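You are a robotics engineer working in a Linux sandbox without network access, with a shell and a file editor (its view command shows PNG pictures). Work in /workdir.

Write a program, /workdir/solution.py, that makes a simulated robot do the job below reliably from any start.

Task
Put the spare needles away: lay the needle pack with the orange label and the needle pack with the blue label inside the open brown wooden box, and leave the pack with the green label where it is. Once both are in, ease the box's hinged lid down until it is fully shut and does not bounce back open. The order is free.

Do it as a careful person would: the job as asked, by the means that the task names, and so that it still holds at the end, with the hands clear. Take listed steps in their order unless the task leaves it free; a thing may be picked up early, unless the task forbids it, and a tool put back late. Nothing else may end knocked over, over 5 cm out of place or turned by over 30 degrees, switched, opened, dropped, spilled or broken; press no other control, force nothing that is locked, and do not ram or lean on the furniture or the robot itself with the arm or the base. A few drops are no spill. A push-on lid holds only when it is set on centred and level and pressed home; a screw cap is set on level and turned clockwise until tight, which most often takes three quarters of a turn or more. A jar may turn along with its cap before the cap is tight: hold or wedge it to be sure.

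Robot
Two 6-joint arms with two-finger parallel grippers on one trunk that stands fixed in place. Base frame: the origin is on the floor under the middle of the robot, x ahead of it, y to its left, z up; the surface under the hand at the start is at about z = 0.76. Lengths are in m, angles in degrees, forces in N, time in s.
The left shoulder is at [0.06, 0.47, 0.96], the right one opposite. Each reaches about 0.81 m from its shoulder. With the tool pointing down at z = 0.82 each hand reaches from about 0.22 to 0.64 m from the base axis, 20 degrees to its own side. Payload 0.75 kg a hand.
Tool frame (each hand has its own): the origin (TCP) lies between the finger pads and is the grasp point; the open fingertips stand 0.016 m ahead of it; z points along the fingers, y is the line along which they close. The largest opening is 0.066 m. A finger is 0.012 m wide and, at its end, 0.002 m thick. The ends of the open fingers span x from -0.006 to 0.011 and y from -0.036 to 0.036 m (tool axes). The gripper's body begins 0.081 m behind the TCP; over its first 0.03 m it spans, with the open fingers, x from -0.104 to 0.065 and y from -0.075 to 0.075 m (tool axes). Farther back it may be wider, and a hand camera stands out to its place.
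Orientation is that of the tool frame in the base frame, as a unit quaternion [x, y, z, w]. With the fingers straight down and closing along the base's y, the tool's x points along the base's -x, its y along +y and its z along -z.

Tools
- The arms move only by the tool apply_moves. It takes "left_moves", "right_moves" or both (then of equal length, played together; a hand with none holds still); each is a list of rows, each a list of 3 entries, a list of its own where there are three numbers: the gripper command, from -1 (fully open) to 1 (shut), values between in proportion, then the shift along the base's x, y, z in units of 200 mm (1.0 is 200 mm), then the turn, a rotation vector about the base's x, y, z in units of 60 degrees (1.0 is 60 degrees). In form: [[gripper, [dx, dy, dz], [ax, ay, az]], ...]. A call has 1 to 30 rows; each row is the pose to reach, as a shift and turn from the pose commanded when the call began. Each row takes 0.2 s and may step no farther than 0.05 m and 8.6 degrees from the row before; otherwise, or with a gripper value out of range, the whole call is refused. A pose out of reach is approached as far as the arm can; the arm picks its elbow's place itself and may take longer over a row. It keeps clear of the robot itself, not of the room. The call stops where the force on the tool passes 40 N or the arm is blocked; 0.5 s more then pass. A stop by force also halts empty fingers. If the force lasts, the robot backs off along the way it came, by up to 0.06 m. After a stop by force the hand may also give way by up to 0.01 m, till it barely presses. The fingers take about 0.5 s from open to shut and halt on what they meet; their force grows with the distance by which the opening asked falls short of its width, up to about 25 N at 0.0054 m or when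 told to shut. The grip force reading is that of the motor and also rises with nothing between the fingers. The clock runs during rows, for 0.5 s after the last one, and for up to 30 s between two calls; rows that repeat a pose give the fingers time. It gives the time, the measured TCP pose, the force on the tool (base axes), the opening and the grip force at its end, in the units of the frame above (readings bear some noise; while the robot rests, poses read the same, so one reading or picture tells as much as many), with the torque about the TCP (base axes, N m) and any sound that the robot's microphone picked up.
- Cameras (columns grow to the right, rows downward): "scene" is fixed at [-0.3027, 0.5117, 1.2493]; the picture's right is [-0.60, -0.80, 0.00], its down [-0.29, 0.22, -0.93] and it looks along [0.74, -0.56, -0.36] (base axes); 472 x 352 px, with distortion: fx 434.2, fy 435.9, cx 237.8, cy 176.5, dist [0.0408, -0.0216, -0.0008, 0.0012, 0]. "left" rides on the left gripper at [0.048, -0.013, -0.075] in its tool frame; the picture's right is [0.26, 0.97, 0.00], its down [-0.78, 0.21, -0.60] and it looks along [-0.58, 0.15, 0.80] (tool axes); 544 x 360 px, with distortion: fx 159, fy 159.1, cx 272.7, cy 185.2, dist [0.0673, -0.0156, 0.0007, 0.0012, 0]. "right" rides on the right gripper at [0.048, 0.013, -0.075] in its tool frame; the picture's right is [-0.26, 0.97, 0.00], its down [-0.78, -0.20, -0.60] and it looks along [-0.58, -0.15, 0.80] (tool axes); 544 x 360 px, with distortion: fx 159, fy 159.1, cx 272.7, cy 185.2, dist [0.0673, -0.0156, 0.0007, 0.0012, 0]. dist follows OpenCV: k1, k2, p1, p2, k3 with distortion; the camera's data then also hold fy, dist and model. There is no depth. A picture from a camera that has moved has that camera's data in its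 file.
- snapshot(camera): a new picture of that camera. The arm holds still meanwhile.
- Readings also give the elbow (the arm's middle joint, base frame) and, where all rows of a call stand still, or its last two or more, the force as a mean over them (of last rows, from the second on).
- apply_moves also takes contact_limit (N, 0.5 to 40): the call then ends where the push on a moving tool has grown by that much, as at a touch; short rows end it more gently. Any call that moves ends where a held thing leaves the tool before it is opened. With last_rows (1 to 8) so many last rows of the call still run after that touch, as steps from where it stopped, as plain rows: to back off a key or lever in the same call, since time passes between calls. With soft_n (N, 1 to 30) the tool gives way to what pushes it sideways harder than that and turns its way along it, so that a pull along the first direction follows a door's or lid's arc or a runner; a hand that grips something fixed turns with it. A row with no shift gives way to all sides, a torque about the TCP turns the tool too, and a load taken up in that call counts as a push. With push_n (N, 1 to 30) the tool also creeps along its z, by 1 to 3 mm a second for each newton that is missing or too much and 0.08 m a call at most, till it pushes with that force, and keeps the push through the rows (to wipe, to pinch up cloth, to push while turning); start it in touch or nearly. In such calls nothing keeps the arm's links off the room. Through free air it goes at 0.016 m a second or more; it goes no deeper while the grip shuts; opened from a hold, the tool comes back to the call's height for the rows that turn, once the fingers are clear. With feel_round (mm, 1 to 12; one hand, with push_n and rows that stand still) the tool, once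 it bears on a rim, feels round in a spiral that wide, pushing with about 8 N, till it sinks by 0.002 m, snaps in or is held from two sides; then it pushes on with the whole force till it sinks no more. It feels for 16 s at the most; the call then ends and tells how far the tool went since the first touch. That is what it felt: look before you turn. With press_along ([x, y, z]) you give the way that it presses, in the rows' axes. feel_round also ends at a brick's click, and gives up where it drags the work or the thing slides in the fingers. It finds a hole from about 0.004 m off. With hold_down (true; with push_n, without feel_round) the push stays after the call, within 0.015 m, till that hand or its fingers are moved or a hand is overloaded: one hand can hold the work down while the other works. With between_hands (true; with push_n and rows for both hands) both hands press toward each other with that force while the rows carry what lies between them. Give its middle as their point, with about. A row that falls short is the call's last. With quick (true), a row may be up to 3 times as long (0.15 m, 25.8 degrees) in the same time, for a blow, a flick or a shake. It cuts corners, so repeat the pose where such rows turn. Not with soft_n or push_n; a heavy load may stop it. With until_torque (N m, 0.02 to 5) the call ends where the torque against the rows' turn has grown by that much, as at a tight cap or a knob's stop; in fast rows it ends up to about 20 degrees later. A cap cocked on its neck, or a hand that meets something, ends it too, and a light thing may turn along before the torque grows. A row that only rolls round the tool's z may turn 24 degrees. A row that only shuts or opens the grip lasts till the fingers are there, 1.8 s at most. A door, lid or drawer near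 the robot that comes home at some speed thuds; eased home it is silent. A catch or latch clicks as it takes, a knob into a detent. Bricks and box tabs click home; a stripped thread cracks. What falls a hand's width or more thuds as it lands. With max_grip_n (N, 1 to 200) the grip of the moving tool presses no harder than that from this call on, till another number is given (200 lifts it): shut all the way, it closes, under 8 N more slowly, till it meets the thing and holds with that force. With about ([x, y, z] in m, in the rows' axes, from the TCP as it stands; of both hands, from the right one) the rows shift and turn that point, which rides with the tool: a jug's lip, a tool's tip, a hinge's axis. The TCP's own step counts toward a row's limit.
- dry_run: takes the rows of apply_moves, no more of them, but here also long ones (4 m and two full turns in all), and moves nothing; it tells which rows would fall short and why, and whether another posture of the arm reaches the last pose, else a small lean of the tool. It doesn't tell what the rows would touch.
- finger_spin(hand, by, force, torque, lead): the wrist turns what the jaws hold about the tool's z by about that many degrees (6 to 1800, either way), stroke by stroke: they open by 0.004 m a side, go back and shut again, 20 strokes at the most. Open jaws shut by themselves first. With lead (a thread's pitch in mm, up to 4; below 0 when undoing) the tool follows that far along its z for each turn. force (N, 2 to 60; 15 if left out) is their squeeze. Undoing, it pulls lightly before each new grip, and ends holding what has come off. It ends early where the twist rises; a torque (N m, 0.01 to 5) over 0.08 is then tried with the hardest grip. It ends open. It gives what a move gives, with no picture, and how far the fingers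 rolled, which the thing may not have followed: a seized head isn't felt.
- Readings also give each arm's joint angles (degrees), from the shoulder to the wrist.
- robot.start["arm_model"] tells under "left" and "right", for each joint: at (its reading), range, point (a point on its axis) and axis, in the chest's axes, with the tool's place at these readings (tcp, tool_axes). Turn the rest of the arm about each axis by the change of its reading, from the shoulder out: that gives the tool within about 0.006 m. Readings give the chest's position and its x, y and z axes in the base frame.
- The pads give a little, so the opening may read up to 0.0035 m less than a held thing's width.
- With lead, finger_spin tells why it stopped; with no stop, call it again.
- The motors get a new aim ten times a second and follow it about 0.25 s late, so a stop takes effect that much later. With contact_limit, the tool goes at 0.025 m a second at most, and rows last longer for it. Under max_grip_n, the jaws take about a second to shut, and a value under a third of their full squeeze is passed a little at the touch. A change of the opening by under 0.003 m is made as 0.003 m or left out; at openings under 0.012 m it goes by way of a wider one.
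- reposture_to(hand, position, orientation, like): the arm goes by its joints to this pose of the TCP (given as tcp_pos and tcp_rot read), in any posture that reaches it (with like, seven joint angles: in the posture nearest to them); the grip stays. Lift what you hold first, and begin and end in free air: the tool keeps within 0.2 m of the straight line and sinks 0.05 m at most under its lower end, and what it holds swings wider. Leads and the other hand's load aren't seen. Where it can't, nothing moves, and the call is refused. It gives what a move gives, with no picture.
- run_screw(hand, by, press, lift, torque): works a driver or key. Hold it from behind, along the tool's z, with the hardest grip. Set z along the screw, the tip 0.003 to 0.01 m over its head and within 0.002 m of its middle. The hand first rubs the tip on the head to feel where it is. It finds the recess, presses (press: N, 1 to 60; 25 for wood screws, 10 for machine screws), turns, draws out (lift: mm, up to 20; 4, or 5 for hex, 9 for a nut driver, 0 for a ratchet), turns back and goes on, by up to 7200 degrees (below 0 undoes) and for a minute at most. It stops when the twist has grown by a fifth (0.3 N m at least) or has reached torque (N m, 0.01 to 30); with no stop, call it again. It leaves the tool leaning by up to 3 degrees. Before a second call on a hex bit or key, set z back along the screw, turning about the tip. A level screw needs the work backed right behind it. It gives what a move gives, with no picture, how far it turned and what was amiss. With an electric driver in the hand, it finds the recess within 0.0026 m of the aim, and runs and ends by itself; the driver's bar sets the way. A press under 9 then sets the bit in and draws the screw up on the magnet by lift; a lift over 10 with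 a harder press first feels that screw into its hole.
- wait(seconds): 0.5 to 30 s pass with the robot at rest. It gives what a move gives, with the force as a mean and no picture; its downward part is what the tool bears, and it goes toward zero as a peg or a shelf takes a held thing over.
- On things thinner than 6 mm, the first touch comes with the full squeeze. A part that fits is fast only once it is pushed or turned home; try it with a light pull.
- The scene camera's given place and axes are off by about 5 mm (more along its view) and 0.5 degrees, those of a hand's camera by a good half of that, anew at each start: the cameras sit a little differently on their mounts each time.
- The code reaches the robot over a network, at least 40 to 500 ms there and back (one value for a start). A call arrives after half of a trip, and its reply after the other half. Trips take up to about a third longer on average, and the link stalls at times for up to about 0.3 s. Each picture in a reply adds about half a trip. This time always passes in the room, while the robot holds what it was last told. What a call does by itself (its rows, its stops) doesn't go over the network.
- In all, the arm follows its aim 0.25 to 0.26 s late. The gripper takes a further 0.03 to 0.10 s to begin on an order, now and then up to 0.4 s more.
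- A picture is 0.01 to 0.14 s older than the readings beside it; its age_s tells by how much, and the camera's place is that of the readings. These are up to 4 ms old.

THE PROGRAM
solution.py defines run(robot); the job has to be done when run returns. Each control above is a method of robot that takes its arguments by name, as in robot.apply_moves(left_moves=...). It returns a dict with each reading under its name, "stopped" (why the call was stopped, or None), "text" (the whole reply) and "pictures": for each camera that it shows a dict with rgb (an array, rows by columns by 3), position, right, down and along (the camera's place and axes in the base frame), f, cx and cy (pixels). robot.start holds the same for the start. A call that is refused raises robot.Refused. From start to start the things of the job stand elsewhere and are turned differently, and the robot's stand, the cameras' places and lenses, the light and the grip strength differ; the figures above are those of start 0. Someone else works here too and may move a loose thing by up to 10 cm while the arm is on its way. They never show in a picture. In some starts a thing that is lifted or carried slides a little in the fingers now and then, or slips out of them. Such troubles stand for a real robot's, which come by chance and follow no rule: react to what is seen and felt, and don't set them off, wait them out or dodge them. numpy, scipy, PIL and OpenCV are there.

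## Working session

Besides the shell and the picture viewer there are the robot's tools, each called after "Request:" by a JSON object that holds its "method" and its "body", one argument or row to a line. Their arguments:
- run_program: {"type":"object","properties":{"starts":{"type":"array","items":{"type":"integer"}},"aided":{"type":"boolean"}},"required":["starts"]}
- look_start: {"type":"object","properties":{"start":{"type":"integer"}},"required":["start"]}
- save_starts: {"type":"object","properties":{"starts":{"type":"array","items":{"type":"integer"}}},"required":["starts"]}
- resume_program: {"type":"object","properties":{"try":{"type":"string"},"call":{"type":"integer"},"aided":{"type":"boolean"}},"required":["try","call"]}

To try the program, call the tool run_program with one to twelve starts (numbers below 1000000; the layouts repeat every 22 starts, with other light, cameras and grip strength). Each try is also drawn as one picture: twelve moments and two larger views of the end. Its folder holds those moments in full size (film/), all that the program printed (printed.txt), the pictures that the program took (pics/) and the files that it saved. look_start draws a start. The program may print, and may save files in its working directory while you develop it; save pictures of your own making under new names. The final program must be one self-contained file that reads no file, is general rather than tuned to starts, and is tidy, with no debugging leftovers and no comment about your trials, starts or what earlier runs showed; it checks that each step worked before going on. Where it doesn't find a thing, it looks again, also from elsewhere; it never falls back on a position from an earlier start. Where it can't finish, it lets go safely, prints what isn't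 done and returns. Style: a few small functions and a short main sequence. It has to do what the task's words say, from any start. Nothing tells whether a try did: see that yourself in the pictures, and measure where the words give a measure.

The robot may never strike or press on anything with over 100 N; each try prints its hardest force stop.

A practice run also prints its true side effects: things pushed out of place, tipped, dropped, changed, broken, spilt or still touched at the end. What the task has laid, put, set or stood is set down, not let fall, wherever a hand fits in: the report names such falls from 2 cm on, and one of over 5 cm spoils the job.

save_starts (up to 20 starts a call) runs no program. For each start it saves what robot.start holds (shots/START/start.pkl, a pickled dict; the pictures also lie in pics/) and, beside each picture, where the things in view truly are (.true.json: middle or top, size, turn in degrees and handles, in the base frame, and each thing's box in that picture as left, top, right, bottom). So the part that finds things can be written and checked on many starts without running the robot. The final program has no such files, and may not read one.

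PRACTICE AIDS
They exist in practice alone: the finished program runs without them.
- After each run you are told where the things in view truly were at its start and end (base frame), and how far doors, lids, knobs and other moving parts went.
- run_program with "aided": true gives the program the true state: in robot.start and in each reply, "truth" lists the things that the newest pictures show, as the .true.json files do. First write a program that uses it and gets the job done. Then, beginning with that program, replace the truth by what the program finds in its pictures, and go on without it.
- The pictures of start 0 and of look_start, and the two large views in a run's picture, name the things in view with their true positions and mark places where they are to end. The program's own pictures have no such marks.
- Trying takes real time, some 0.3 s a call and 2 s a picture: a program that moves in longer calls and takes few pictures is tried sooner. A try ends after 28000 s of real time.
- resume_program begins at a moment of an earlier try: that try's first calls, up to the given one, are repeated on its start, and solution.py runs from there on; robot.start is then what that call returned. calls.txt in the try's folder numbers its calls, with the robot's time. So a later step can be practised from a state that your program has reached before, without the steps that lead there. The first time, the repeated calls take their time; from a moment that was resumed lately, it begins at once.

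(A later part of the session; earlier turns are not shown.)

```bash
cd /workdir; wc -l dev/main.py; sed -n 1,330p dev/main.py
```

```text
1002 dev/main.py
"""Lay the orange and the blue needle pack in the wooden box, then ease its lid shut.

The hand cameras find each thing by its colours and then fit its outline. The same fits
also tell how far the arms' joints truly stand from their readings.
Lengths are in metres, angles in degrees; a pose is a 4 x 4 matrix in the base frame.
"""
from collections import namedtuple

import cv2
import numpy as np
from numpy.linalg import inv, norm
from scipy.ndimage import gaussian_filter1d
from scipy.spatial import Delaunay
from scipy.spatial.transform import Rotation

TABLE = 0.76
PACK = np.array([0.018, 0.028, 0.003])    # half sizes; the label is at the +y end
BOX = np.array([0.09, 0.055, 0.0225])     # half sizes; the hinge is on the +y side
HOLLOW = np.array([0.0835, 0.048, 0.01925])
FELT = 0.0065                             # height of the box's floor
KNOB = (0, -0.1013, 0.0217)               # from the hinge, with the lid shut
WIDE = 0.066                              # the largest opening
LOOKOUTS = [(0.33, 0.15), (0.33, -0.15), (0.48, -0.38), (0.48, 0.38), (0.3, -0.5), (0.3, 0.5)]
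TOO_HARD = 20                             # plans that cost this much cannot be carried out
# How each label differs from the pack's white, in the terms of shades().
LABELS = {"orange": (-0.66, 0.63, 0.41), "blue": (-0.78, -0.41, -0.48), "green": (-0.77, -0.48, 0.43)}
FACES = {**LABELS, "back": (0, 0, 0)}
# Points on a pack's white, on its label, at three places beside the white and at three beside the label.
PATCHES = np.array([(x + i * w, y + j * h, 6) for x, y, w, h in [
    (0, -10, 12, 12), (0, 18, 12, 4), (-25, -10, 2, 12), (25, -10, 2, 12), (0, -35, 12, 2),
    (-25, 18, 2, 5), (25, 18, 2, 5), (0, 35, 12, 2)] for i in (-1, 0, 1) for j in (-1, 0, 1)]) / 1000

Fit = namedtuple("Fit", "state covariance strength evidence")


class Unfinished(Exception):
    """A step could not be done."""


# ---------------------------------------------------------------- geometry

def frame(x=0.0, y=0.0, z=0.0, **turns):
    """A shift followed by turns rx, ry, rz in the order given; arrays give many poses."""
    x, y, z, *angles = np.broadcast_arrays(x, y, z, *turns.values())
    pose = np.zeros(x.shape + (4, 4)) + np.eye(4)
    for name, angle in zip(turns, np.radians(angles)):
        j, k = {"rx": (1, 2), "ry": (2, 0), "rz": (0, 1)}[name]
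        turn = np.zeros_like(pose) + np.eye(4)
        turn[..., j, j] = turn[..., k, k] = np.cos(angle)
        turn[..., k, j], turn[..., j, k] = np.sin(angle), -np.sin(angle)
        pose = pose @ turn
    pose[..., :3, 3] = np.stack([x, y, z], -1)
    return pose


DOWN = frame(ry=180)
TIPS = frame(0.004, 0, 0.016)             # between the fingertips, in the tool frame
GROUND = [(frame(z=TABLE - 0.1), (2, 2, 0.1))]
STAND = [(frame(z=0.73), (0.2, 0.6, 0.1))]    # the robot's own, with a margin


def pose_of(position, rotation):
    pose = frame(*position)
    pose[:3, :3] = rotation.as_matrix()
    return pose


def carry(pose, points):
    return np.asarray(points) @ np.swapaxes(pose[..., :3, :3], -1, -2) + pose[..., None, :3, 3]


def grid(*axes):
    return [axis.ravel() for axis in np.meshgrid(*axes, indexing="ij")]


def optimise(cost, mean, spread, rounds=8, count=600):
    """The parameters of lowest cost, and that cost, by differential evolution."""
    random = np.random.default_rng(0)
    tries = np.vstack([mean, mean + random.normal(size=(4 * count, len(mean))) * spread])
    for _ in range(rounds):
        costs = cost(tries)
        elite = tries[np.argsort(costs)[:count // 15]]
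        a, b, c = elite[random.integers(len(elite), size=(3, count))]
        tries = np.vstack([elite, a + random.uniform(0.1, 0.8, (count, 1)) * (b - c)])
    return elite[0], costs.min()


def refine(cost, size, rounds=20, count=100):
    """Parameters of low cost near zero, by a search that narrows round by round."""
    random, mean, best = np.random.default_rng(0), np.zeros(size), np.zeros(size)
    for spread in np.geomspace(1, 0.1, rounds):
        tries = np.vstack([best, mean, mean + random.normal(size=(count, size)) * spread])
        ranked = tries[np.argsort(cost(tries))]
        best, mean = ranked[0], ranked[:count // 10].mean(0)
    return best


# ---------------------------------------------------------------- shapes: a block is (pose, half sizes)

def corners(pose, half):
    return carry(pose, np.transpose(grid([-1, 1], [-1, 1], [-1, 1])) * half)


def edges(pose, half):
    return corners(pose, half)[[(i, i + bit) for i in range(8) for bit in (1, 2, 4) if not i & bit]]


def hinge(box, angle):
    return box @ frame(0, 0.056, 0.045, rx=-angle)


def box_blocks(box, angle):
    """The four walls, the lid and its knob."""
    middle, wall, lid = (BOX + HOLLOW) / 2, (BOX - HOLLOW) / 2, hinge(box, angle)
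    return ([(box @ frame(side * middle[0], 0, BOX[2]), (wall[0], BOX[1], BOX[2])) for side in (-1, 1)]
            + [(box @ frame(0, side * middle[1], BOX[2]), (BOX[0], wall[1], BOX[2])) for side in (-1, 1)]
            + [(lid @ frame(0, -0.0607, 0.0043), (0.091, 0.0595, 0.0036)), (lid @ frame(*KNOB), (0.007, 0.007, 0.004))])


def box_edges(box, angle):
    return np.vstack([edges(box @ frame(z=BOX[2] + 0.0015), BOX - (0, 0, 0.0015)),
                      edges(box @ frame(z=FELT + HOLLOW[2]), HOLLOW), edges(*box_blocks(box, angle)[4])])


def pack_block(pack):
    return pack @ frame(z=PACK[2]), PACK


def pack_edges(pack):
    label_border = [(side * PACK[0], 0.0085, 2 * PACK[2]) for side in (-1, 1)]
    return np.vstack([edges(*pack_block(pack)), [carry(pack, label_border)]])


def finger_edges(gap):
    """The fingers' outlines as their own camera sees them, in the tool frame."""
    finger = np.array([(0.0181, 0.0093, -0.02), (0.0102, -0.001, 0.0135), (-0.0011, 0, 0.0162), (-0.0074, 0, -0.02)])
    finger[:, 1] += gap / 2
    return np.array([line[i:i + 2] for line in (finger[::-1] * (1, -1, 1), finger) for i in range(3)])


def hand_balls(gap):
    """Rows of x, y, z and radius that cover housing, camera, wrist, rail and fingers."""
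    rows = [[(-0.05, 0, -0.112, 0.028), (-0.08, 0, -0.112, 0.03), (0.045, 0, -0.085, 0.02)],
            np.linspace((0, 0, -0.12, 0.035), (0, 0, -0.21, 0.035), 4)]
    for side in (-1, 1):
        x = 0.0025 + side * 0.017
        rows.append(np.linspace((x, -0.06, -0.088, 0.016), (x, 0.06, -0.088, 0.016), 6))
        rows += [np.linspace((0.004 + rim * 0.003, side * (gap / 2 + 0.001), 0.0135, 0.0025),
                             (0.0025 + rim * 0.019, side * (gap / 2 + 0.0105), -0.056, 0.0115), 7) for rim in (-1, 1)]
    return np.vstack(rows)


def distance(points, blocks):
    least = np.ones(points.shape[:-1])
    for pose, half in blocks:
        beyond = np.abs((points - pose[:3, 3]) @ pose[:3, :3]) - half
        least = np.minimum(least, norm(beyond.clip(0), axis=-1) + beyond.max(-1).clip(None, 0))
    return least


def hidden(eye, points, blocks):
    """Whether a block stands between the eye and each point."""
    hit = np.zeros(points.shape[:-1], bool)
    for pose, half in blocks:
        start, rays = (eye - pose[:3, 3]) @ pose[:3, :3], (points - eye) @ pose[:3, :3] + 1e-9
        faces = (np.multiply.outer([-1, 1], np.subtract(half, 0.0004)) - start) / rays[..., None, :]
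        hit |= faces.min(-2).max(-1).clip(0) < faces.max(-2).min(-1).clip(None, 1)
    return hit


# ---------------------------------------------------------------- seeing

def shades(rgb):
    """Log brightness, red over green, and green over blue."""
    return np.log(rgb.clip(0) + 8) @ np.float32([[1 / 3, 1, 0], [1 / 3, -1, 1], [1 / 3, 0, -1]])


def like_felt(shade):
    return (shade[..., 1] < -0.12) & (shade[..., 2] > -0.03) & (shade[..., 0] < 4.7)


class Picture:
    """A hand camera's picture. Points are given to it in the tool frame."""

    def __init__(self, shot, arm):
        self.rgb, self.shot, self.gap = shot["rgb"].astype(np.float32), shot, arm.gap()
        self.load = [pack_block(arm.load)] if arm.load is not None else []
        axes = Rotation.from_matrix(np.transpose([shot["right"], shot["down"], shot["along"]]))
        self.mount = inv(arm.read()) @ pose_of(shot["position"], axes)

    def pixels(self, points):
        points = carry(inv(self.mount), points)
        flat = points[..., :2] / points[..., 2:].clip(1e-3)
        square = (flat ** 2).sum(-1, keepdims=True).clip(0, 4.5)
        k1, k2, p1, p2, _ = self.shot["dist"]
        skew = 2 * (flat @ [[p2], [p1]]).clip(-0.01, 0.01)
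        bent = flat * (1 + k1 * square + k2 * square ** 2 + skew) + square * (p2, p1)
        return bent * (self.shot["f"], self.shot["fy"]) + (self.shot["cx"], self.shot["cy"])

    def colours(self, pixels):
        table = np.float32(pixels).reshape(-1, pixels.shape[-2], 2)
        found = cv2.remap(self.rgb, table, None, cv2.INTER_CUBIC, borderMode=cv2.BORDER_REPLICATE)
        return found.reshape(pixels.shape[:-1] + (3,))

    def shows(self, points):
        """Whether each point is in the picture, and not behind the fingers or what they hold."""
        eye, pixels = self.mount[:3, 3], self.pixels(points)
        normals = np.cross(*np.swapaxes(finger_edges(self.gap) - eye, 0, 1))
        rays = (points - eye) / norm(points - eye, axis=-1, keepdims=True)
        within = rays @ (normals / norm(normals, axis=1, keepdims=True)).T < 0.02
        framed = ((pixels > 1) & (pixels < np.array(self.rgb.shape[1::-1]) - 2)).all(-1)
        return framed & ~within[..., :3].all(-1) & ~within[..., 3:].all(-1) & ~hidden(eye, points, self.load)

    def plan_view(self, tool, centre, height, reach, cell):
        """A level plane around the centre: its points, their shades and whether they show."""
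        steps = np.arange(-reach, reach, cell)
        x, y = np.meshgrid(centre[0] + steps, centre[1] + steps)
        points = np.dstack([x, y, np.full_like(x, height)])
        local = carry(inv(tool), points)
        return points, shades(cv2.GaussianBlur(self.colours(self.pixels(local)), (0, 0), 1.2)), self.shows(local)


def pack_likeness(patches, tint):
    """From 0 to 1, for shades at the PATCHES. Glare may brighten the table on one side of the white."""
    patches = patches.reshape(-1, 8, 9, 3)
    means = patches.mean(2)
    white, label = means[:, 0], means[:, 1]
    depth = (label - white) @ tint
    whiter = np.sort((white[:, None] - means[:, 2:5]) @ (1, -0.5, -0.5) / 0.35)
    cues = np.c_[whiter[:, 0].clip(0.3), whiter[:, 1:],
                 norm(label[:, None] - means[:, 5:], axis=-1) / 0.3, (depth + 1 - norm(tint)) / 0.25]
    off_tint = (label - white - np.outer(depth, tint)) / (0.1 + 0.5 * np.abs(depth[:, None]))
    flaws = np.c_[off_tint / (0.6, 0.35, 0.35), (white[:, 1:] - (0.04, 0.01)) / 0.18,
                  (patches[:, :2].std(2) / (0.6, 0.2, 0.2)).reshape(-1, 6)]
    return np.tanh(cues.clip(0)).prod(1) * np.exp(-(flaws ** 2).sum(1))


def spot_packs(picture, tool, centre, reach, expected):
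    """Rough places of what looks like a pack, as (likeness, face, (x, y, yaw)), best first.

    Searches around each white blob, and around the points where a pack's white is expected.
    """
    cell = 0.002
    points, flat, shown = picture.plan_view(tool, centre, TABLE + 2 * PACK[2], reach, cell)
    white = flat[..., 0] - np.abs(flat[..., 1:]).sum(-1)
    blobs = cv2.GaussianBlur(white, (0, 0), 5) - cv2.GaussianBlur(white, (0, 0), 12)
    peaks = (blobs == cv2.dilate(blobs, np.ones((13, 13)))) & (blobs > 0.04) & (white > 3.8)
    for point in expected:
        peaks |= (np.abs(points - point)[..., :2] < cell / 2).all(-1)
    dx, dy, yaw = grid(np.linspace(-0.012, 0.012, 9), np.linspace(-0.012, 0.012, 9), np.arange(0, 360, 10))
    poses = frame(dx, dy, rz=yaw) @ frame(y=0.008)
    probes = carry(poses, PATCHES)[..., :2] / cell
    found = []
    for row, column in np.argwhere(peaks & (cv2.erode(np.uint8(shown), np.ones((11, 11))) > 0)):
        patches = cv2.remap(flat, np.float32(probes + (column, row)), None, cv2.INTER_LINEAR)
        scores = {face: pack_likeness(patches, tint) for face, tint in FACES.items()}
        face = max(scores, key=lambda name: scores[name].max())
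        best = scores[face].argmax()
        found.append((scores[face][best], face, (*(points[row, column] + poses[best, :3, 3])[:2], yaw[best])))
    return sorted(found, reverse=True)


def spot_boxes(picture, tool, centre, reach):
    """Rough places (x, y, yaw) at which the box would show the green that is seen."""
    points, flat, shown = picture.plan_view(tool, centre, TABLE + FELT, reach, 0.004)
    green = shown & like_felt(flat)
    _, _, sizes, middles = cv2.connectedComponentsWithStats(np.uint8(green))
    eye, found = (tool @ picture.mount)[:3, 3], []
    for column, row in np.int32(middles[1:][sizes[1:, cv2.CC_STAT_AREA] > 120]):
        middle = points[row, column]
        near = shown & (norm(points - middle, axis=-1) < 0.12)
        floor, votes = points[near][::3], np.where(green[near][::3], 1.0, -0.5)
        rim = floor + (eye - floor) * 2 * HOLLOW[2] / (eye - middle)[2]

        def cost(tries):
            into = inv(frame(tries[:, 0], tries[:, 1], TABLE, rz=tries[:, 2]))
            low, high = carry(into, floor), carry(into, rim)
            through = (np.maximum(np.abs(low), np.abs(high))[..., :2] < HOLLOW[:2]).all(-1)
            past_lid = low[..., 1] + 4 * (high - low)[..., 1] < 0.077
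            return -((through & past_lid) @ votes)

        x, y, yaw = optimise(cost, (*middle[:2], 0), (0.02, 0.02, 180), 6, 240)[0]
        found += [(x, y, yaw), (x, y, yaw + 180)]
    return found


def fit_edges(picture, outline, visible, mean, covariance, reach, dark_inside=False):
    """Move the state until the segments outline(state) lie on edges in the picture.

    Searches about `reach` pixels. The fit's strength is the edges' mean, its evidence their sum above chance.
    """
    def beads(z):
        segments = outline(mean + root @ z)
        return np.linspace(segments[:, 0], segments[:, 1], 18, axis=1)[:, 1:-1]

    root, z, steps = np.linalg.cholesky(covariance), np.zeros(len(mean)), np.arange(-40, 40.1, 0.5)
    for blur in (0.3 * reach, 0.15 * reach + 0.4, 0.7, 0.4):
        pixels = picture.pixels(beads(z))
        along = np.gradient(pixels, axis=1)
        spacing = norm(along, axis=-1) + 1e-9
        normals = along[..., ::-1] * (1, -1) / spacing[..., None]
        used = visible(mean + root @ z, beads(z))
        weights = np.minimum(spacing[used] / 3, 2)
        if weights.sum() < 15:
            return Fit(mean, covariance, 0.0, 0.0)
        slopes = np.stack([((picture.pixels(beads(z + nudge)) - pixels) * normals).sum(-1)[used] * 100
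                           for nudge in np.eye(len(z)) / 100], -1)
        strips = gaussian_filter1d(picture.colours(pixels[..., None, :] + steps[:, None] * normals[..., None, :]), 0.8, 1)[used]
        rise = 2 * gaussian_filter1d(strips, 1.2, 1, 1) / (gaussian_filter1d(strips.mean(-1, keepdims=True), 4, 1) + 10)
        rise = (-rise.sum(-1) / 3 ** 0.5).clip(0) if dark_inside else norm(rise, axis=-1)
        strength = gaussian_filter1d(rise / (2 * gaussian_filter1d(rise, 6, 1) + 0.12), 2 * blur, 1)
        _, gains, axes = np.linalg.svd(slopes / len(slopes) ** 0.5, full_matrices=False)
        axes = axes[:7]

        def response(shifts):
            at = (2 * (shifts @ slopes.T - steps[0])).clip(0, len(steps) - 1.001)
            rows, low = np.arange(len(slopes)), at.astype(int)
            return strength[rows, low] * (1 - at % 1) + strength[rows, low + 1] * (at % 1)

        shift = optimise(lambda tries: ((z + tries @ axes) ** 2).sum(1) / 2 - response(tries @ axes) @ weights,
                         np.zeros(len(axes)), np.minimum(1, 2.5 * blur / (gains[:7] + 1e-9)))[0] @ axes
        z, support = z + shift, response(shift) * weights
    narrowed = inv(np.eye(len(z)) + (slopes.T * support) @ slopes / 4)
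    return Fit(mean + root @ z, root @ narrowed @ root.T, support.sum() / weights.sum(), (support - 0.35 * weights).sum() - z @ z / 2)


# ---------------------------------------------------------------- an arm

class Arm:
    """Kinematics and motion. Joint angles are the true ones: the readings plus `offsets`."""
```

```bash
cd /workdir; sed -n 330,680p dev/main.py
```

```text
    """Kinematics and motion. Joint angles are the true ones: the readings plus `offsets`."""

    PLAY = np.array([0.17, 0.8, 0.54, 0.17, 0.25, 0.17])    # how far each joint trails its aim
    SAG = np.array([0, -1.05, -0.33, 0, 0.18, 0])
    LIMITS = np.array([[-100, -60, 24, -100, 15, -172], [100, 79, 150, 100, 122, 172]])

    def __init__(self, robot, side, offsets):
        model = robot.start["arm_model"][side]
        joints = np.array([*model["point"], model["tcp"]])[[1, 3, 5, -1]]
        self.robot, self.side, self.offsets, self.reading = robot, side, offsets, robot.start
        self.shoulder = joints[0] + robot.start["chest position"]
        self.upper, self.fore, self.hand = norm(np.diff(joints, axis=0), axis=1)
        self.rest = self.ik(frame(0.33, 0.9 * self.shoulder[1], TABLE + 0.29) @ DOWN)
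        self.trend = np.array([0, -1, -1, 0, 1, 0])         # the way each joint last moved
        self.opening, self.load, self.mounts, self.heard, self.looked_from = WIDE, None, [], "", self.rest
        self.calibrate(Picture(robot.start["pictures"][side], self))

    def read(self):
        return pose_of(self.reading[self.side + "_tcp_pos"], Rotation.from_quat(self.reading[self.side + "_tcp_rot"]))

    def gap(self):
        return self.reading[self.side + "_finger_gap"]

    def joints(self):
        return self.ik(self.read()) + self.offsets

    def tool(self):
        return self.fk(self.joints())

    def ik(self, tool):
        wrist = tool[..., :3, 3] - self.hand * tool[..., :3, 2] - self.shoulder
        span = norm(wrist, axis=-1)
        yaw, rise = np.degrees([np.arctan2(wrist[..., 1], wrist[..., 0]), np.arcsin(wrist[..., 2] / span)])
        span = np.minimum(span, 0.99 * (self.upper + self.fore))
        a, b = (np.degrees(np.arccos(np.clip((u * u + span * span - v * v) / (2 * u * span), -1, 1)))
                for u, v in ((self.upper, self.fore), (self.fore, self.upper)))
        m = np.swapaxes(frame(rz=yaw, ry=b - rise), -1, -2) @ tool @ frame(ry=-90)
        turns = np.degrees([np.arctan2(m[..., 1, 0], -m[..., 2, 0]), np.arccos(m[..., 0, 0].clip(-1, 1)),
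                            np.arctan2(m[..., 0, 1], m[..., 0, 2])])
        return np.stack([yaw, 90 - rise - a, a + b, *turns], -1)

    def links(self, joints):
        q = np.moveaxis(joints, -1, 0)
        elbow = frame(*self.shoulder, rz=q[0], ry=q[1] - 90) @ frame(self.upper, ry=q[2])
        wrist = elbow @ frame(self.fore, rx=q[3], ry=q[4])
        return elbow, wrist, wrist @ frame(self.hand, rx=q[5], ry=90)

    def fk(self, joints):
        return self.links(joints)[2]

    def clearance(self, joints, gap, blocks, load=None):
        """The least distance of forearm, hand and load from the blocks."""
        elbow, wrist, tool = self.links(joints)
        balls = hand_balls(gap)
        if load is not None:
            balls = np.vstack([balls, np.c_[corners(*pack_block(load))[::2], np.zeros(4)]])
        forearm = np.linspace(elbow[..., :3, 3], wrist[..., :3, 3], 7, axis=-2)[..., 1:5, :]
        centres = np.concatenate([carry(tool, balls[:, :3]), forearm], -2)
        return (distance(centres, blocks) - np.r_[balls[:, 3], [0.035] * 4]).min(-1)

    def strain(self, joints):
        """A cost that sets in near the joints' limits, and where the elbow is nearly straight."""
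        spare = np.minimum(joints - self.LIMITS[0], self.LIMITS[1] - joints).min(-1)
        return (10 - spare).clip(0) / 5 + (45 - joints[..., 2]).clip(0) / 10 + TOO_HARD * (spare < 0)

    def effort(self, tools, gap, blocks, margin=0.016):
        """The cost of passing through the poses along the first axis, with that much room wanted at each."""
        joints = self.ik(tools)
        room = (self.clearance(joints, gap, blocks).T / margin).T
        return (self.strain(joints) + 10 * (1 - room).clip(0) ** 2 + TOO_HARD * (room < 0.3)).max(0)

    def send(self, moves, **options):
        rows = [[1 - 2 * self.opening / WIDE, list(shift / 0.2), list(turn / 60)] for shift, turn in moves]
        self.reading = self.robot.apply_moves(**{self.side + "_moves": rows}, **options)
        self.heard += self.reading.get("heard") or ""

    def follow(self, goals, pace=1.0):
        """Move through the postures, taking up the joints' play; False if the arm was stopped or fell short."""
        steps = [self.joints()]
        for goal in goals:
            tools = self.fk(np.linspace(steps[-1], goal, 9))
            length = norm(np.diff(tools[:, :3, 3], axis=0), axis=1).sum()
            turn = np.degrees(Rotation.from_matrix((tools[1:] @ inv(tools[:-1]))[:, :3, :3]).magnitude().sum())
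            steps += list(np.linspace(steps[-1], goal, int(max(length / 0.024, turn / 4.5) / pace) + 2)[1:])
        steps.append(steps[-1])
        base = self.fk(steps[0] - self.offsets + self.SAG + self.PLAY * self.trend)
        for first in range(1, len(steps), 30):
            moves = []
            for before, step in zip(steps[first - 1:], steps[first:first + 30]):
                self.trend = np.clip(self.trend + (step - before) / 0.15, -1, 1)
                aim = self.fk(step - self.offsets + self.SAG + self.PLAY * self.trend)
                moves.append(((aim - base)[:3, 3], Rotation.from_matrix((aim @ inv(base))[:3, :3]).as_rotvec(degrees=True)))
            self.send(moves)
            base = aim
            if self.reading["stopped"] or norm((self.tool() - self.fk(step))[:3, 3]) > 0.03:
                return False
        return True

    def slide(self, *tools, pace=0.5):
        """Go to the poses in short, nearly straight moves."""
        return self.follow([self.ik(tool) for tool in tools], pace)

    def travel(self, goal, blocks):
        """Go to a posture by a short way that keeps hand and load clear of the blocks."""
        share, gap = np.linspace(0, 1, 21), max(self.gap(), self.opening)
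        plain = np.linspace(self.joints(), goal, len(share))
        bends = np.array([np.interp(share, (0, 0.2, 0.5, 0.8, 1), peak) for peak in np.eye(5)[1:4]])
        # Ways to bend the path: sideways, upwards, outwards, and two leans of the hand.
        modes = np.array([(6, 0, 0, 0, 0, 0), (0, -7, -3, 0, 8, 0), (0, 8, -14, 0, 6, 0), (0, 0, 0, 10, 0, 0), (0, -4, 12, 0, -22, 0)])

        def paths(tries):
            return plain[:, None] + np.einsum("bs,tbm->stm", bends, tries.reshape(-1, 3, 5)) @ modes

        def cost(tries):
            joints = paths(tries)
            short = (0.03 - self.clearance(joints[1:-1], gap, blocks, self.load)).clip(0) / 0.01
            length = norm(np.diff(self.fk(joints)[..., :3, 3], axis=0), axis=-1).sum(0)
            beyond = np.maximum(self.LIMITS[0] - joints, joints - self.LIMITS[1]).clip(0).sum((0, 2))
            return 10 * length + (short ** 3).sum(0) + 10 * beyond + (tries ** 2).sum(1) / 10

        if self.clearance(plain, gap, blocks, self.load).min() > 0.03:
            return self.follow([goal])
        return self.follow(paths(refine(cost, 15)[None])[1:, 0])

    def force(self):
        return np.array(self.reading[self.side + "_wrist_force"])

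    def overloaded(self):
        return "force" in (self.reading["stopped"] or "")

    def bear(self, force):
        """Shift the aim a little, towards pushing straight down with that force."""
        shift = (self.force() - (0, 0, force)) * (0.0001, 0.0001, 0.0003)
        self.send([(shift.clip(-0.003, 0.003), np.zeros(3))] * 3)

    def relax(self):
        """Take the weight off what the tool presses on, without leaving it."""
        for _ in range(12):
            if self.force()[2] > 8:
                self.bear(2)

    def touch(self, tool):
        """Go down on what lies under that pose and rest on it; False if the arm was stopped."""
        arrived = self.slide(frame(z=-0.003) @ tool, pace=0.25)
        self.relax()
        return arrived

    def grip(self, opening, force=12):
        if opening != self.opening:
            self.opening = opening
            self.send(np.zeros((3, 2, 3)), max_grip_n=force)

    def calibrate(self, picture):
        """The open fingers in a picture tell where the camera truly sits on the hand."""
        def shifted(state):
            return pose_of(state[:3], Rotation.from_rotvec(state[3:], degrees=True))

        fit = fit_edges(
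            picture, lambda state: carry(shifted(state), finger_edges(picture.gap)),
            lambda state, points: np.ones(points.shape[:-1], bool),
            np.zeros(6), np.diag([0.003, 0.003, 0.004, 0.3, 0.3, 0.3]) ** 2, 10, dark_inside=True)
        self.mounts.append((fit.strength, *fit.state))
        self.slip = inv(shifted(np.median(sorted(self.mounts)[len(self.mounts) // 2:], 0)[1:]))

    def picture(self):
        picture = Picture(self.robot.snapshot(camera=self.side)["pictures"][self.side], self)
        if picture.gap > 0.05 and self.load is None:
            self.calibrate(picture)
        picture.mount = self.slip @ picture.mount
        return picture


# ---------------------------------------------------------------- what is known of the table

class World:
    """One estimate of both arms' joint offsets and of each thing's x, y, yaw (and the lid's angle)."""

    PARTS = {"left": slice(0, 6), "right": slice(6, 12), "box": slice(12, 15), "lid": slice(15, 16),
             "orange": slice(16, 19), "blue": slice(19, 22), "green": slice(22, 25)}
    DRIFT = np.array([0.15, 0.2, 0.2, 0.35, 0.35, 0.3])     # of the offsets, per picture and per 15 degrees moved
    CREEP = np.r_[[0] * 12, 0.0003, 0.0003, 0.2, 0, [0.0005, 0.0005, 0.5] * 3]    # of the things, per picture

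    def __init__(self, robot):
        self.state = np.zeros(25)
        self.state[self.PARTS["lid"]] = 100
        self.covariance = np.diag([1, 1, 1.5, 3, 2.5, 3] * 2 + [9, 9, 999, 0.3] + [9, 9, 999] * 3) ** 2
        self.arms = [Arm(robot, side, self.state[self.PARTS[side]]) for side in ("left", "right")]
        self.known, self.dropped = set(), set()
        self.stowed, self.landings = {}, {}                 # where packs lie, and where they fell, in the box's frame

    def partner(self, arm):
        return self.arms[arm is self.arms[0]]

    def pose(self, name, state=None):
        x, y, yaw = (self.state if state is None else state)[self.PARTS[name]]
        pose = frame(x, y, TABLE, rz=yaw)
        return pose @ frame(z=FELT) if name != "box" and self.in_box(pose) else pose

    def put(self, name, pose):
        """Note that a thing has been touched, and is thought to lie at about that pose."""
        part = self.PARTS[name]
        self.state[part] = *pose[:2, 3], np.degrees(np.arctan2(pose[1, 0], pose[0, 0]))
        self.covariance[part, part] += np.diag([0.01, 0.01, 5]) ** 2

    def lid(self, state=None):
        return (self.state if state is None else state)[self.PARTS["lid"]][0]

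    def in_box(self, pose):
        return "box" in self.known and (np.abs(inv(self.pose("box")) @ pose[:, 3])[:2] < HOLLOW[:2]).all()

    def blocks(self):
        return STAND + (box_blocks(self.pose("box"), self.lid()) if "box" in self.known else [])

    def other_packs(self, colour):
        return [pack_block(self.pose("box") @ self.stowed[name] if name in self.stowed else self.pose(name))
                for name in self.known - {"box", colour}]

    def seen_from(self, arm, name, state):
        """A thing's pose in the tool frame."""
        return inv(arm.fk(arm.ik(arm.read()) + state[self.PARTS[arm.side]])) @ self.pose(name, state)

    def fit(self, arm, picture, name, state, covariance, reach):
        def outline(state):
            pose = self.seen_from(arm, name, state)
            return box_edges(pose, self.lid(state)) if name == "box" else pack_edges(pose)

        def visible(state, points):
            blocks = [] if name == "box" else [pack_block(self.seen_from(arm, name, state))]
            if "box" in self.known | {name}:
                blocks += box_blocks(self.seen_from(arm, "box", state), self.lid(state))
            return picture.shows(points) & ~hidden(picture.mount[:3, 3], points, blocks)

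        return fit_edges(picture, outline, visible, state, covariance, reach)

    def refit(self, arm, picture, name, place, reach):
        """Fit a thing from a rough place. If it lies where it was last seen, it also serves as a landmark."""
        size, part = len(self.state), self.PARTS[name]
        order = np.r_[:size, part]                          # a copy of the old place goes at the end
        state, covariance = self.state[order], self.covariance[np.ix_(order, order)]
        state[part], covariance[part], covariance[:, part] = place, 0, 0
        covariance[part, part] = np.diag([0.03, 0.03, 15]) ** 2
        state, covariance, strength, evidence = self.fit(arm, picture, name, state, covariance, reach)
        change = np.eye(size + 3)[part] - np.eye(size + 3)[size:]
        gap, weights = (change @ state + 180) % 360 - 180, inv(change @ covariance @ change.T)
        surprise = gap @ weights @ gap / 2
        if surprise < 8:
            gain = covariance @ change.T @ weights
            state, covariance = state - gain @ gap, covariance - gain @ change @ covariance
        return Fit(state[:size], covariance[:size, :size], strength, evidence - min(surprise, 8))

    def lid_agrees(self, arm, picture, state):
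        """The felt floor has to show if the lid is up, and not if it is down, as far as the picture can tell."""
        box = self.seen_from(arm, "box", state)
        floor = carry(box, np.transpose(grid(np.linspace(-0.075, 0.075, 16), np.linspace(-0.04, 0.04, 9), [FELT])))
        floor = floor[picture.shows(floor) & ~hidden(picture.mount[:3, 3], floor, box_blocks(box, 100))]
        if len(floor) < 30:
            return True
        return (like_felt(shades(picture.colours(picture.pixels(floor)))).mean() > 0.15) == (self.lid(state) > 50)

    def look(self, arm, names, centre, reach=0.18):
        """Take a picture, update the named things that it shows near the centre, and return those."""
        picture, part, seen = arm.picture(), self.PARTS[arm.side], set()
        change, arm.looked_from = np.abs(arm.joints() - arm.looked_from).max(), arm.joints()
        self.covariance[part, part] += np.diag(self.DRIFT ** 2) * (1 + change / 15)
        self.covariance += np.diag(self.CREEP ** 2)
        for name in names:
            fits = (self.box_fits if name == "box" else self.pack_fits)(arm, picture, name, centre, reach)
            best = max(fits, key=lambda fit: fit.evidence, default=None)
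            if best and best.strength > 0.45 and best.evidence > 4:
                self.state[:], self.covariance = best.state, best.covariance
                self.known.add(name)
                seen.add(name)
        return seen

    def box_fits(self, arm, picture, name, centre, reach):
        """Fits wherever the felt shows, where the box was last seen, and, if in doubt, all around there."""
        def afresh(places, pixels):
            fits = [self.refit(arm, picture, name, place, pixels) for place in places]
            return [fit for fit in fits if fit.evidence > 20 and self.lid_agrees(arm, picture, fit.state)]

        found = afresh(spot_boxes(picture, arm.tool(), centre, reach), 6)
        if name not in self.known:
            return found
        followed = [self.fit(arm, picture, name, self.state, self.covariance, pixels) for pixels in (22, 10)]
        last, state, shifts = self.state[self.PARTS[name]], self.state.copy(), np.linspace(-0.08, 0.08, 5)
        if not found and norm(last[:2] - centre) < 0.07:
            if not self.lid_agrees(arm, picture, state):
                state[self.PARTS["lid"]] = 100 * (self.lid() < 50)
                followed.append(self.fit(arm, picture, name, state, self.covariance, 22))
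            if max(fit.strength for fit in followed) < 0.66:
                found = afresh(last + np.transpose(grid(shifts, shifts, [0])), 20)
        return followed + found

    def pack_fits(self, arm, picture, name, centre, reach):
        """Fits where the pack was last seen and at what looks like it. If dropped, it may show its plain back."""
        fits, last = [], self.pose(name)
        if name in self.known and norm(last[:2, 3] - centre) < 0.02:
            fit = self.fit(arm, picture, name, self.state, self.covariance, 10)
            fits += [fit] if fit.strength > 0.75 and fit.evidence > 20 else []
        for likeness, face, place in spot_packs(picture, arm.tool(), centre, reach, carry(last, [(0, -0.008, 0)])):
            away = norm(place[:2] - last[:2, 3]) if name in self.known else 1
            overturned = (face == "back" and name in self.dropped and away < 0.2
                          and distance(np.r_[place[:2], TABLE], self.other_packs(name)) > 0.012)
            if (face == name or overturned) and likeness > (0.08 if away < 0.03 else 0.3):
                fits.append(self.refit(arm, picture, name, place, 3))
        return fits


# ---------------------------------------------------------------- getting about and finding things

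def take_posture(world, arm, joints):
    """Travel to the posture. The friction of an outstretched arm can read as a push, so go on after a stop."""
    for _ in range(3):
        if arm.travel(joints, world.blocks() + GROUND):
            return True
        if not arm.overloaded():
            break
    return False


def park(world, arm):
    if np.abs(arm.joints() - arm.rest).max() > 8:
        take_posture(world, arm, arm.rest)


def go(world, arm, tool):
    """Travel to the pose with the other arm out of the way."""
    park(world, world.partner(arm))
    return take_posture(world, arm, arm.ik(tool))


def cheapest(world, costs_for):
    """Of the choices that each arm has: the lowest cost, that arm, and the choice's index."""
    costs = np.array([costs_for(arm) for arm in world.arms])
    side, best = np.unravel_index(costs.argmin(), costs.shape)
    return costs.min(), world.arms[side], best


def view(world, point, turn):
    """An arm and a pose for it that looks down on the point, if possible turned as wished."""
    yaw, pitch, roll = grid(np.arange(-90, 91, 15), np.arange(-50, 31, 10), np.arange(-30, 31, 15))
    aims = frame(*point, TABLE, rz=yaw, ry=pitch, rx=roll)
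    tools = aims @ DOWN @ frame(0.035, 0, -0.25 / aims[:, 2, 2])
    wish = np.hypot(pitch, roll) / 15 + np.abs(yaw - turn) / 45
    _, arm, best = cheapest(world, lambda arm: arm.effort(tools[None], WIDE, world.blocks(), margin=0.04)
                            + wish + norm(point - arm.tool()[:2, 3]))
    return arm, tools[best]


def survey(world, point, turn=0):
    """Look down on a point of the table, and tell which things are seen."""
```

```bash
cd /workdir; sed -n 680,1100p dev/main.py
```

```text
    """Look down on a point of the table, and tell which things are seen."""
    arm, tool = view(world, point, turn)
    arm.grip(WIDE)
    go(world, arm, tool)
    return world.look(arm, [*LABELS, "box"], point, 0.35)


def find(world, name):
    """Look for a thing where it was last known to be, and then all over the table."""
    places = [(world.pose(name)[:2, 3], turn) for turn in (0, 60, -60) if name in world.known]
    for point, turn in places + [(point, turn) for turn in (0, 45, -45) for point in LOOKOUTS]:
        if name in survey(world, point, turn):
            place = world.pose(name)[:2, 3]
            if norm(place - point) > 0.07:
                survey(world, place)
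            return
    raise Unfinished(f"the {name} pack was not found" if name in LABELS else "the box was not found")


def back_off(world, arm, length):
    """Move straight up, or back along the fingers, whichever leaves more room."""
    tools = np.stack([frame(z=length) @ arm.tool(), arm.tool() @ frame(z=-length)])
    arm.slide(tools[np.argmax(arm.clearance(arm.ik(tools), arm.gap(), world.blocks(), arm.load))], pace=0.6)


def let_go(world, arm, opening):
    arm.grip(opening)
    arm.load = None
    back_off(world, arm, 0.06)


def moved(before, after, half):
    return norm(corners(before, half) - corners(after, half), axis=1).max() > 0.02


# ---------------------------------------------------------------- the packs

def holds(world, arm, colour, packs):
    """The ways to take a pack at each pose: their costs, and the tool's poses in the pack's frame."""
    costs, ways, lean, blocks = [], [], np.arange(-40, 41, 10), world.blocks() + world.other_packs(colour)
    for turn, extra in ((90, 0), (-90, 0), (0, 2), (180, 2)):
        ways.append(frame(rz=turn, ry=lean) @ DOWN @ inv(TIPS))
        tools = np.stack([packs[..., None, :, :] @ ways[-1] @ frame(z=-back) for back in (0, 0.035, 0.09)])
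        costs.append(arm.effort(tools, opening(ways[-1][0]), blocks, (0.012, 0.016, 0.028)) + np.abs(lean) / 30 + extra)
    return np.concatenate(costs, -1), np.concatenate(ways)


def opening(hold):
    return min(width(hold) + 0.018, WIDE)


def width(hold):
    return 2 * np.abs(hold[:3, 1]) @ PACK


def crowding(world, colour, spots):
    """The cost of the spots' nearness to the box's walls and to other packs."""
    points = carry(spots, np.transpose(grid([-1, 0, 1], [-1, 0, 1], [1])) * PACK)
    room = distance(points, world.blocks() + world.other_packs(colour)).min(-1)
    return (0.018 - room).clip(0) / 0.003 + TOO_HARD * (room < 0.006)


def box_spots(world, colour):
    """Poses for the pack in the box and their costs; the middle is best left free.

    A pack that fell in is laid anew away from where it landed, if need be on top of the other one.
    """
    x, y, yaw = grid(np.linspace(-0.054, 0.054, 10), np.linspace(-0.016, 0.016, 5), np.arange(0, 360, 15))
    spots = frame(x, y, FELT, rz=yaw)
    costs = crowding(world, colour, world.pose("box") @ spots) + (0.045 - np.abs(x)).clip(0) / 0.015
    if colour in world.landings:
        for other in world.stowed.values():
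            spots, costs = np.vstack([spots, other @ frame(z=3 * PACK[2], rz=[0, 180])]), np.r_[costs, 0, 0]
        costs += ((0.062 - norm((spots - world.landings[colour])[:, :2, 3], axis=1)) / 0.001).clip(0, 12)
    return world.pose("box") @ spots, costs


def relay_spots(world, colour):
    """Poses on the table between the known things, costed by how well the pack goes on from there."""
    things = np.vstack([corners(world.pose(name), BOX if name == "box" else PACK)[:, :2] for name in world.known])
    random = np.random.default_rng(0)
    places = random.uniform(things.min(0), things.max(0), (1500, 2))
    spots = frame(*places.T, TABLE, rz=random.uniform(0, 180, len(places)))[Delaunay(things).find_simplex(places) >= 0]
    spots = spots[distance(spots[:, :3, 3], [(world.pose("box"), BOX)]) > 0.035]
    costs = np.full(len(spots), np.inf)
    for taker in world.arms:
        laying = best_lay(world, taker, colour, frame(rz=90) @ DOWN @ inv(TIPS), taker.rest, *box_spots(world, colour))[0]
        if laying < TOO_HARD:
            costs = np.minimum(costs, laying + holds(world, taker, colour, spots)[0].min(-1))
    costs += crowding(world, colour, spots) + norm((spots - world.pose(colour))[:, :2, 3], axis=1) / 0.1
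    return np.vstack([spots, spots @ frame(rz=180)]), np.tile(costs, 2)


def best_lay(world, arm, colour, hold, start, spots, costs):
    """For a pack so held at the start posture: the cost of the best spot, and the tool's pose for it."""
    index, tilt, roll = grid(np.argsort(costs)[:200], np.arange(-30, 31, 10), np.arange(-20, 21, 10))
    tipped = frame(rx=tilt, ry=roll) if abs(hold[0, 1]) > 0.5 else frame(ry=tilt, rx=roll)
    lift = -corners(*pack_block(tipped))[..., 2].min(-1)
    tools = spots[index] @ frame(z=lift) @ tipped @ hold
    blocks = world.blocks() + world.other_packs(colour)
    costs = (costs[index] + np.abs(tilt) / 15 + np.abs(roll) / 8 + norm(arm.ik(tools) - start, axis=1) / 100
             + arm.effort(frame(z=[[0], [0.06]]) @ tools, width(hold) + 0.01, blocks))
    return costs.min(), tools[costs.argmin()]


def plan_carry(world, colour, attempt):
    """The arm, its hold and the kind of spot: in the box if possible, else where it can be taken better.

    The more attempts have been made, the more the choice is left to chance.
    """
    pack, options, random = world.pose(colour), [], np.random.default_rng(attempt)
    for arm in world.arms:
        costs, ways = holds(world, arm, colour, pack)
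        costs += random.uniform(0, max(attempt - 2, 0), len(costs))
        options += [(costs[i], arm, ways[i]) for i in np.argsort(costs)[:5]]
    least, plan = TOO_HARD, None
    for kind in (box_spots, relay_spots):
        spots = kind(world, colour)
        for cost, arm, hold in sorted(options, key=lambda option: option[0]):
            if cost < least - 2:
                cost += best_lay(world, arm, colour, hold, arm.ik(pack @ hold), *spots)[0]
                if cost < least:
                    least, plan = cost, (arm, hold, kind)
        if least < 9:
            break
    return plan


def approach(world, arm, colour, way):
    """Bring the fingertips down at the pack, steering by sight; False if it is no longer there."""
    planned = world.pose(colour)
    if not go(world, arm, planned @ way @ frame(z=-0.09)):
        return False
    for back in (0.035, 0.012):
        if colour not in world.look(arm, [colour, "box"], planned[:2, 3]) or moved(planned, world.pose(colour), PACK):
            return False
        arm.slide(world.pose(colour) @ way @ frame(z=-back))
    arm.touch(world.pose(colour) @ way)
    return True


def nudge(world, colour):
    """Press on a pack that cannot be gripped where it lies, and slide it to where there is more room."""
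    pack, steps = world.pose(colour), np.linspace(-0.036, 0.036, 9)
    shifts = frame(*grid(steps, steps))
    gripping = np.min([holds(world, arm, colour, shifts @ pack)[0].min(-1) for arm in world.arms], 0)
    shift = shifts[np.argmin(gripping + crowding(world, colour, shifts @ pack) + norm(shifts[:, :3, 3], axis=1) / 0.03)]
    turn, lean = grid(np.arange(0, 360, 30), np.arange(-30, 31, 10))
    ways = frame(z=2 * PACK[2], rz=turn, ry=lean) @ DOWN @ inv(TIPS)
    tools = np.stack([pack @ ways @ frame(z=-0.09), pack @ ways, shift @ pack @ ways])
    cost, arm, best = cheapest(world, lambda arm: arm.effort(tools, 0.012, world.blocks(), 0.01) + np.abs(lean) / 30)
    if cost < TOO_HARD:
        arm.grip(0.012)
        if approach(world, arm, colour, ways[best]):
            arm.slide(shift @ frame(z=-0.001) @ arm.tool(), pace=0.25)
            world.put(colour, shift @ world.pose(colour))
        let_go(world, arm, 0.012)


def pick(world, arm, colour, hold):
    """Close the fingers on the pack; False if it has been moved or is not between them."""
    arm.grip(opening(hold))
    if not approach(world, arm, colour, hold):
        return False
    arm.grip(0)
    return holding(arm, hold)


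def holding(arm, hold):
    return abs(arm.gap() - width(hold)) < 0.004


def set_down(arm, tool):
    return arm.slide(frame(z=0.055) @ tool, frame(z=0.015) @ tool) and arm.touch(tool)


def lay(world, arm, colour, hold, kind):
    """Carry the pack to the best spot of that kind and set it down; False if it did not get there."""
    arm.load, origin = inv(hold), arm.tool()
    back_off(world, arm, 0.04)
    for height in (0.06, 0.09, 0.12, 0.06):
        if not holding(arm, hold):
            return False
        box = world.pose("box")
        cost, tool = best_lay(world, arm, colour, hold, arm.joints(), *kind(world, colour))
        if cost >= TOO_HARD:
            break
        if not go(world, arm, frame(z=height) @ tool):
            continue
        if kind is box_spots:
            if not world.look(arm, ["box"], tool[:2, 3]) or moved(box, world.pose("box"), BOX):
                continue
            tool = world.pose("box") @ inv(box) @ tool
        if set_down(arm, tool):
            return holding(arm, hold)
    if holding(arm, hold) and go(world, arm, frame(z=0.06) @ origin):
        set_down(arm, origin)
    return False


def transfer(world, colour, arm, hold, kind):
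    """Pick the pack up and lay it on a spot of that kind; False if it was missed or lost."""
    if not pick(world, arm, colour, hold):
        world.put(colour, world.pose(colour))
        let_go(world, arm, opening(hold))
        return False
    laid = lay(world, arm, colour, hold, kind)
    world.put(colour, arm.tool() @ arm.load)
    let_go(world, arm, min(width(hold) + 0.01, WIDE))
    if not laid:
        world.dropped.add(colour)
        find(world, "box")
    return laid


def stow(world, colour):
    """Bring the pack into the box, until it has been set down there and is seen to lie there."""
    find(world, colour)
    for attempt in range(10):
        if world.lid() < 50:
            raise Unfinished(f"the lid is down, and the {colour} pack is not in the box")
        plan = plan_carry(world, colour, attempt)
        laid = transfer(world, colour, *plan) if plan else nudge(world, colour)
        find(world, colour)
        place = inv(world.pose("box")) @ world.pose(colour)
        if world.in_box(world.pose(colour)):
            if laid or attempt > 5:
                world.stowed[colour] = place
                return
            world.landings.setdefault(colour, place)
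    raise Unfinished(f"the {colour} pack could not be brought into the box")


# ---------------------------------------------------------------- the lid

def swing(box, angles, flip, skew, first, last):
    """The tool's poses on the knob at the lid's angles. It turns with the lid, from one lean to the other."""
    lean = np.maximum(first + angles - 100, np.minimum(first, last))
    grasp = frame(*KNOB, rz=90 + skew, ry=lean - angles) @ frame(rz=180 + flip) @ DOWN @ inv(TIPS)
    return hinge(box, angles) @ frame(z=0.001) @ grasp @ frame(z=0.008)


def plan_swing(world):
    """The arm and the style of swing that serve best."""
    styles = flip, skew, first, last = grid([0, 180], np.arange(-45, 46, 15), np.arange(10, 61, 5), np.arange(-40, 41, 10))
    box, angles = world.pose("box"), np.linspace(world.lid(), 0, 11)
    stages = [(swing(box, angle, *styles)[None], STAND + box_blocks(box, angle)[:5]) for angle in angles]
    stages.append((stages[0][0] @ frame(z=-0.07), world.blocks()))
    wish = np.abs(skew) / 20 + np.abs(first - 40) / 25 + np.abs(last) / 30 + (40 - first + last).clip(0) / 15 + flip / 180
    cost, arm, best = cheapest(
        world, lambda arm: wish + np.max([arm.effort(tools, 0.036, blocks, 0.006) for tools, blocks in stages], 0))
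    if cost >= TOO_HARD:
        raise Unfinished("no arm can follow the lid's knob")
    return arm, np.transpose(styles)[best]


def take_knob(world, arm, style):
    """Pinch the knob lightly, so that it can turn between the fingers; False if it was missed."""
    planned = world.pose("box")
    arm.grip(0.036)
    if not go(world, arm, swing(planned, world.lid(), *style) @ frame(z=-0.07)):
        return False
    for back in (0.03, 0):
        if not world.look(arm, ["box"], planned[:2, 3]) or moved(planned, world.pose("box"), BOX):
            return False
        arm.slide(swing(world.pose("box"), world.lid(), *style) @ frame(z=-back), pace=0.35)
    arm.grip(0, force=3)
    return 0.009 < arm.gap() < 0.02


def ease_down(world, arm, style):
    """Lead the knob along its arc, slowly at the end; False if it got away too early.

    A box whose lid would graze the robot's stand is drawn a little away from it meanwhile.
    """
    box, angles = world.pose("box"), np.r_[np.arange(100, 14, -4), np.arange(12, -0.1, -1.5)]
    away = max(-distance(corners(*box_blocks(box, 0)[4]), STAND).min() - 0.007, 0)
    tools = frame(np.interp(angles, (20, 80), (away, 0))) @ swing(box, angles, *style)
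    for _ in range(6):
        reached = norm((tools - arm.tool())[:, :3, 3], axis=1).argmin()
        if arm.gap() < 0.008:
            return angles[reached] < 6
        if arm.slide(*tools[min(reached + 1, len(tools) - 1):]):
            return True
    return False


def press_home(arm):
    """Push down harder and harder, until the catch clicks."""
    for _ in range(20):
        if "click" not in arm.heard and not arm.overloaded():
            arm.bear(36)
    arm.relax()


def shut_lid(world):
    """Ease the lid down and press it home, until its catch has been heard and it is seen to stay down."""
    for arm in world.arms:
        arm.heard = ""
    for _ in range(5):
        find(world, "box")
        if world.lid() < 5 and any("click" in arm.heard for arm in world.arms):
            return
        arm, style = plan_swing(world)
        if take_knob(world, arm, style) and ease_down(world, arm, style):
            press_home(arm)
            world.state[world.PARTS["lid"]] = 0
        let_go(world, arm, 0.036)
        world.put("box", world.pose("box"))
    raise Unfinished("the lid is not known to be fully shut")


def run(robot):
    world = World(robot)
    try:
        find(world, "box")
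        stow(world, "orange")
        stow(world, "blue")
        shut_lid(world)
    except (Unfinished, robot.Refused) as problem:
        print("Not done:", problem)
    for arm in world.arms:
        park(world, arm)
```

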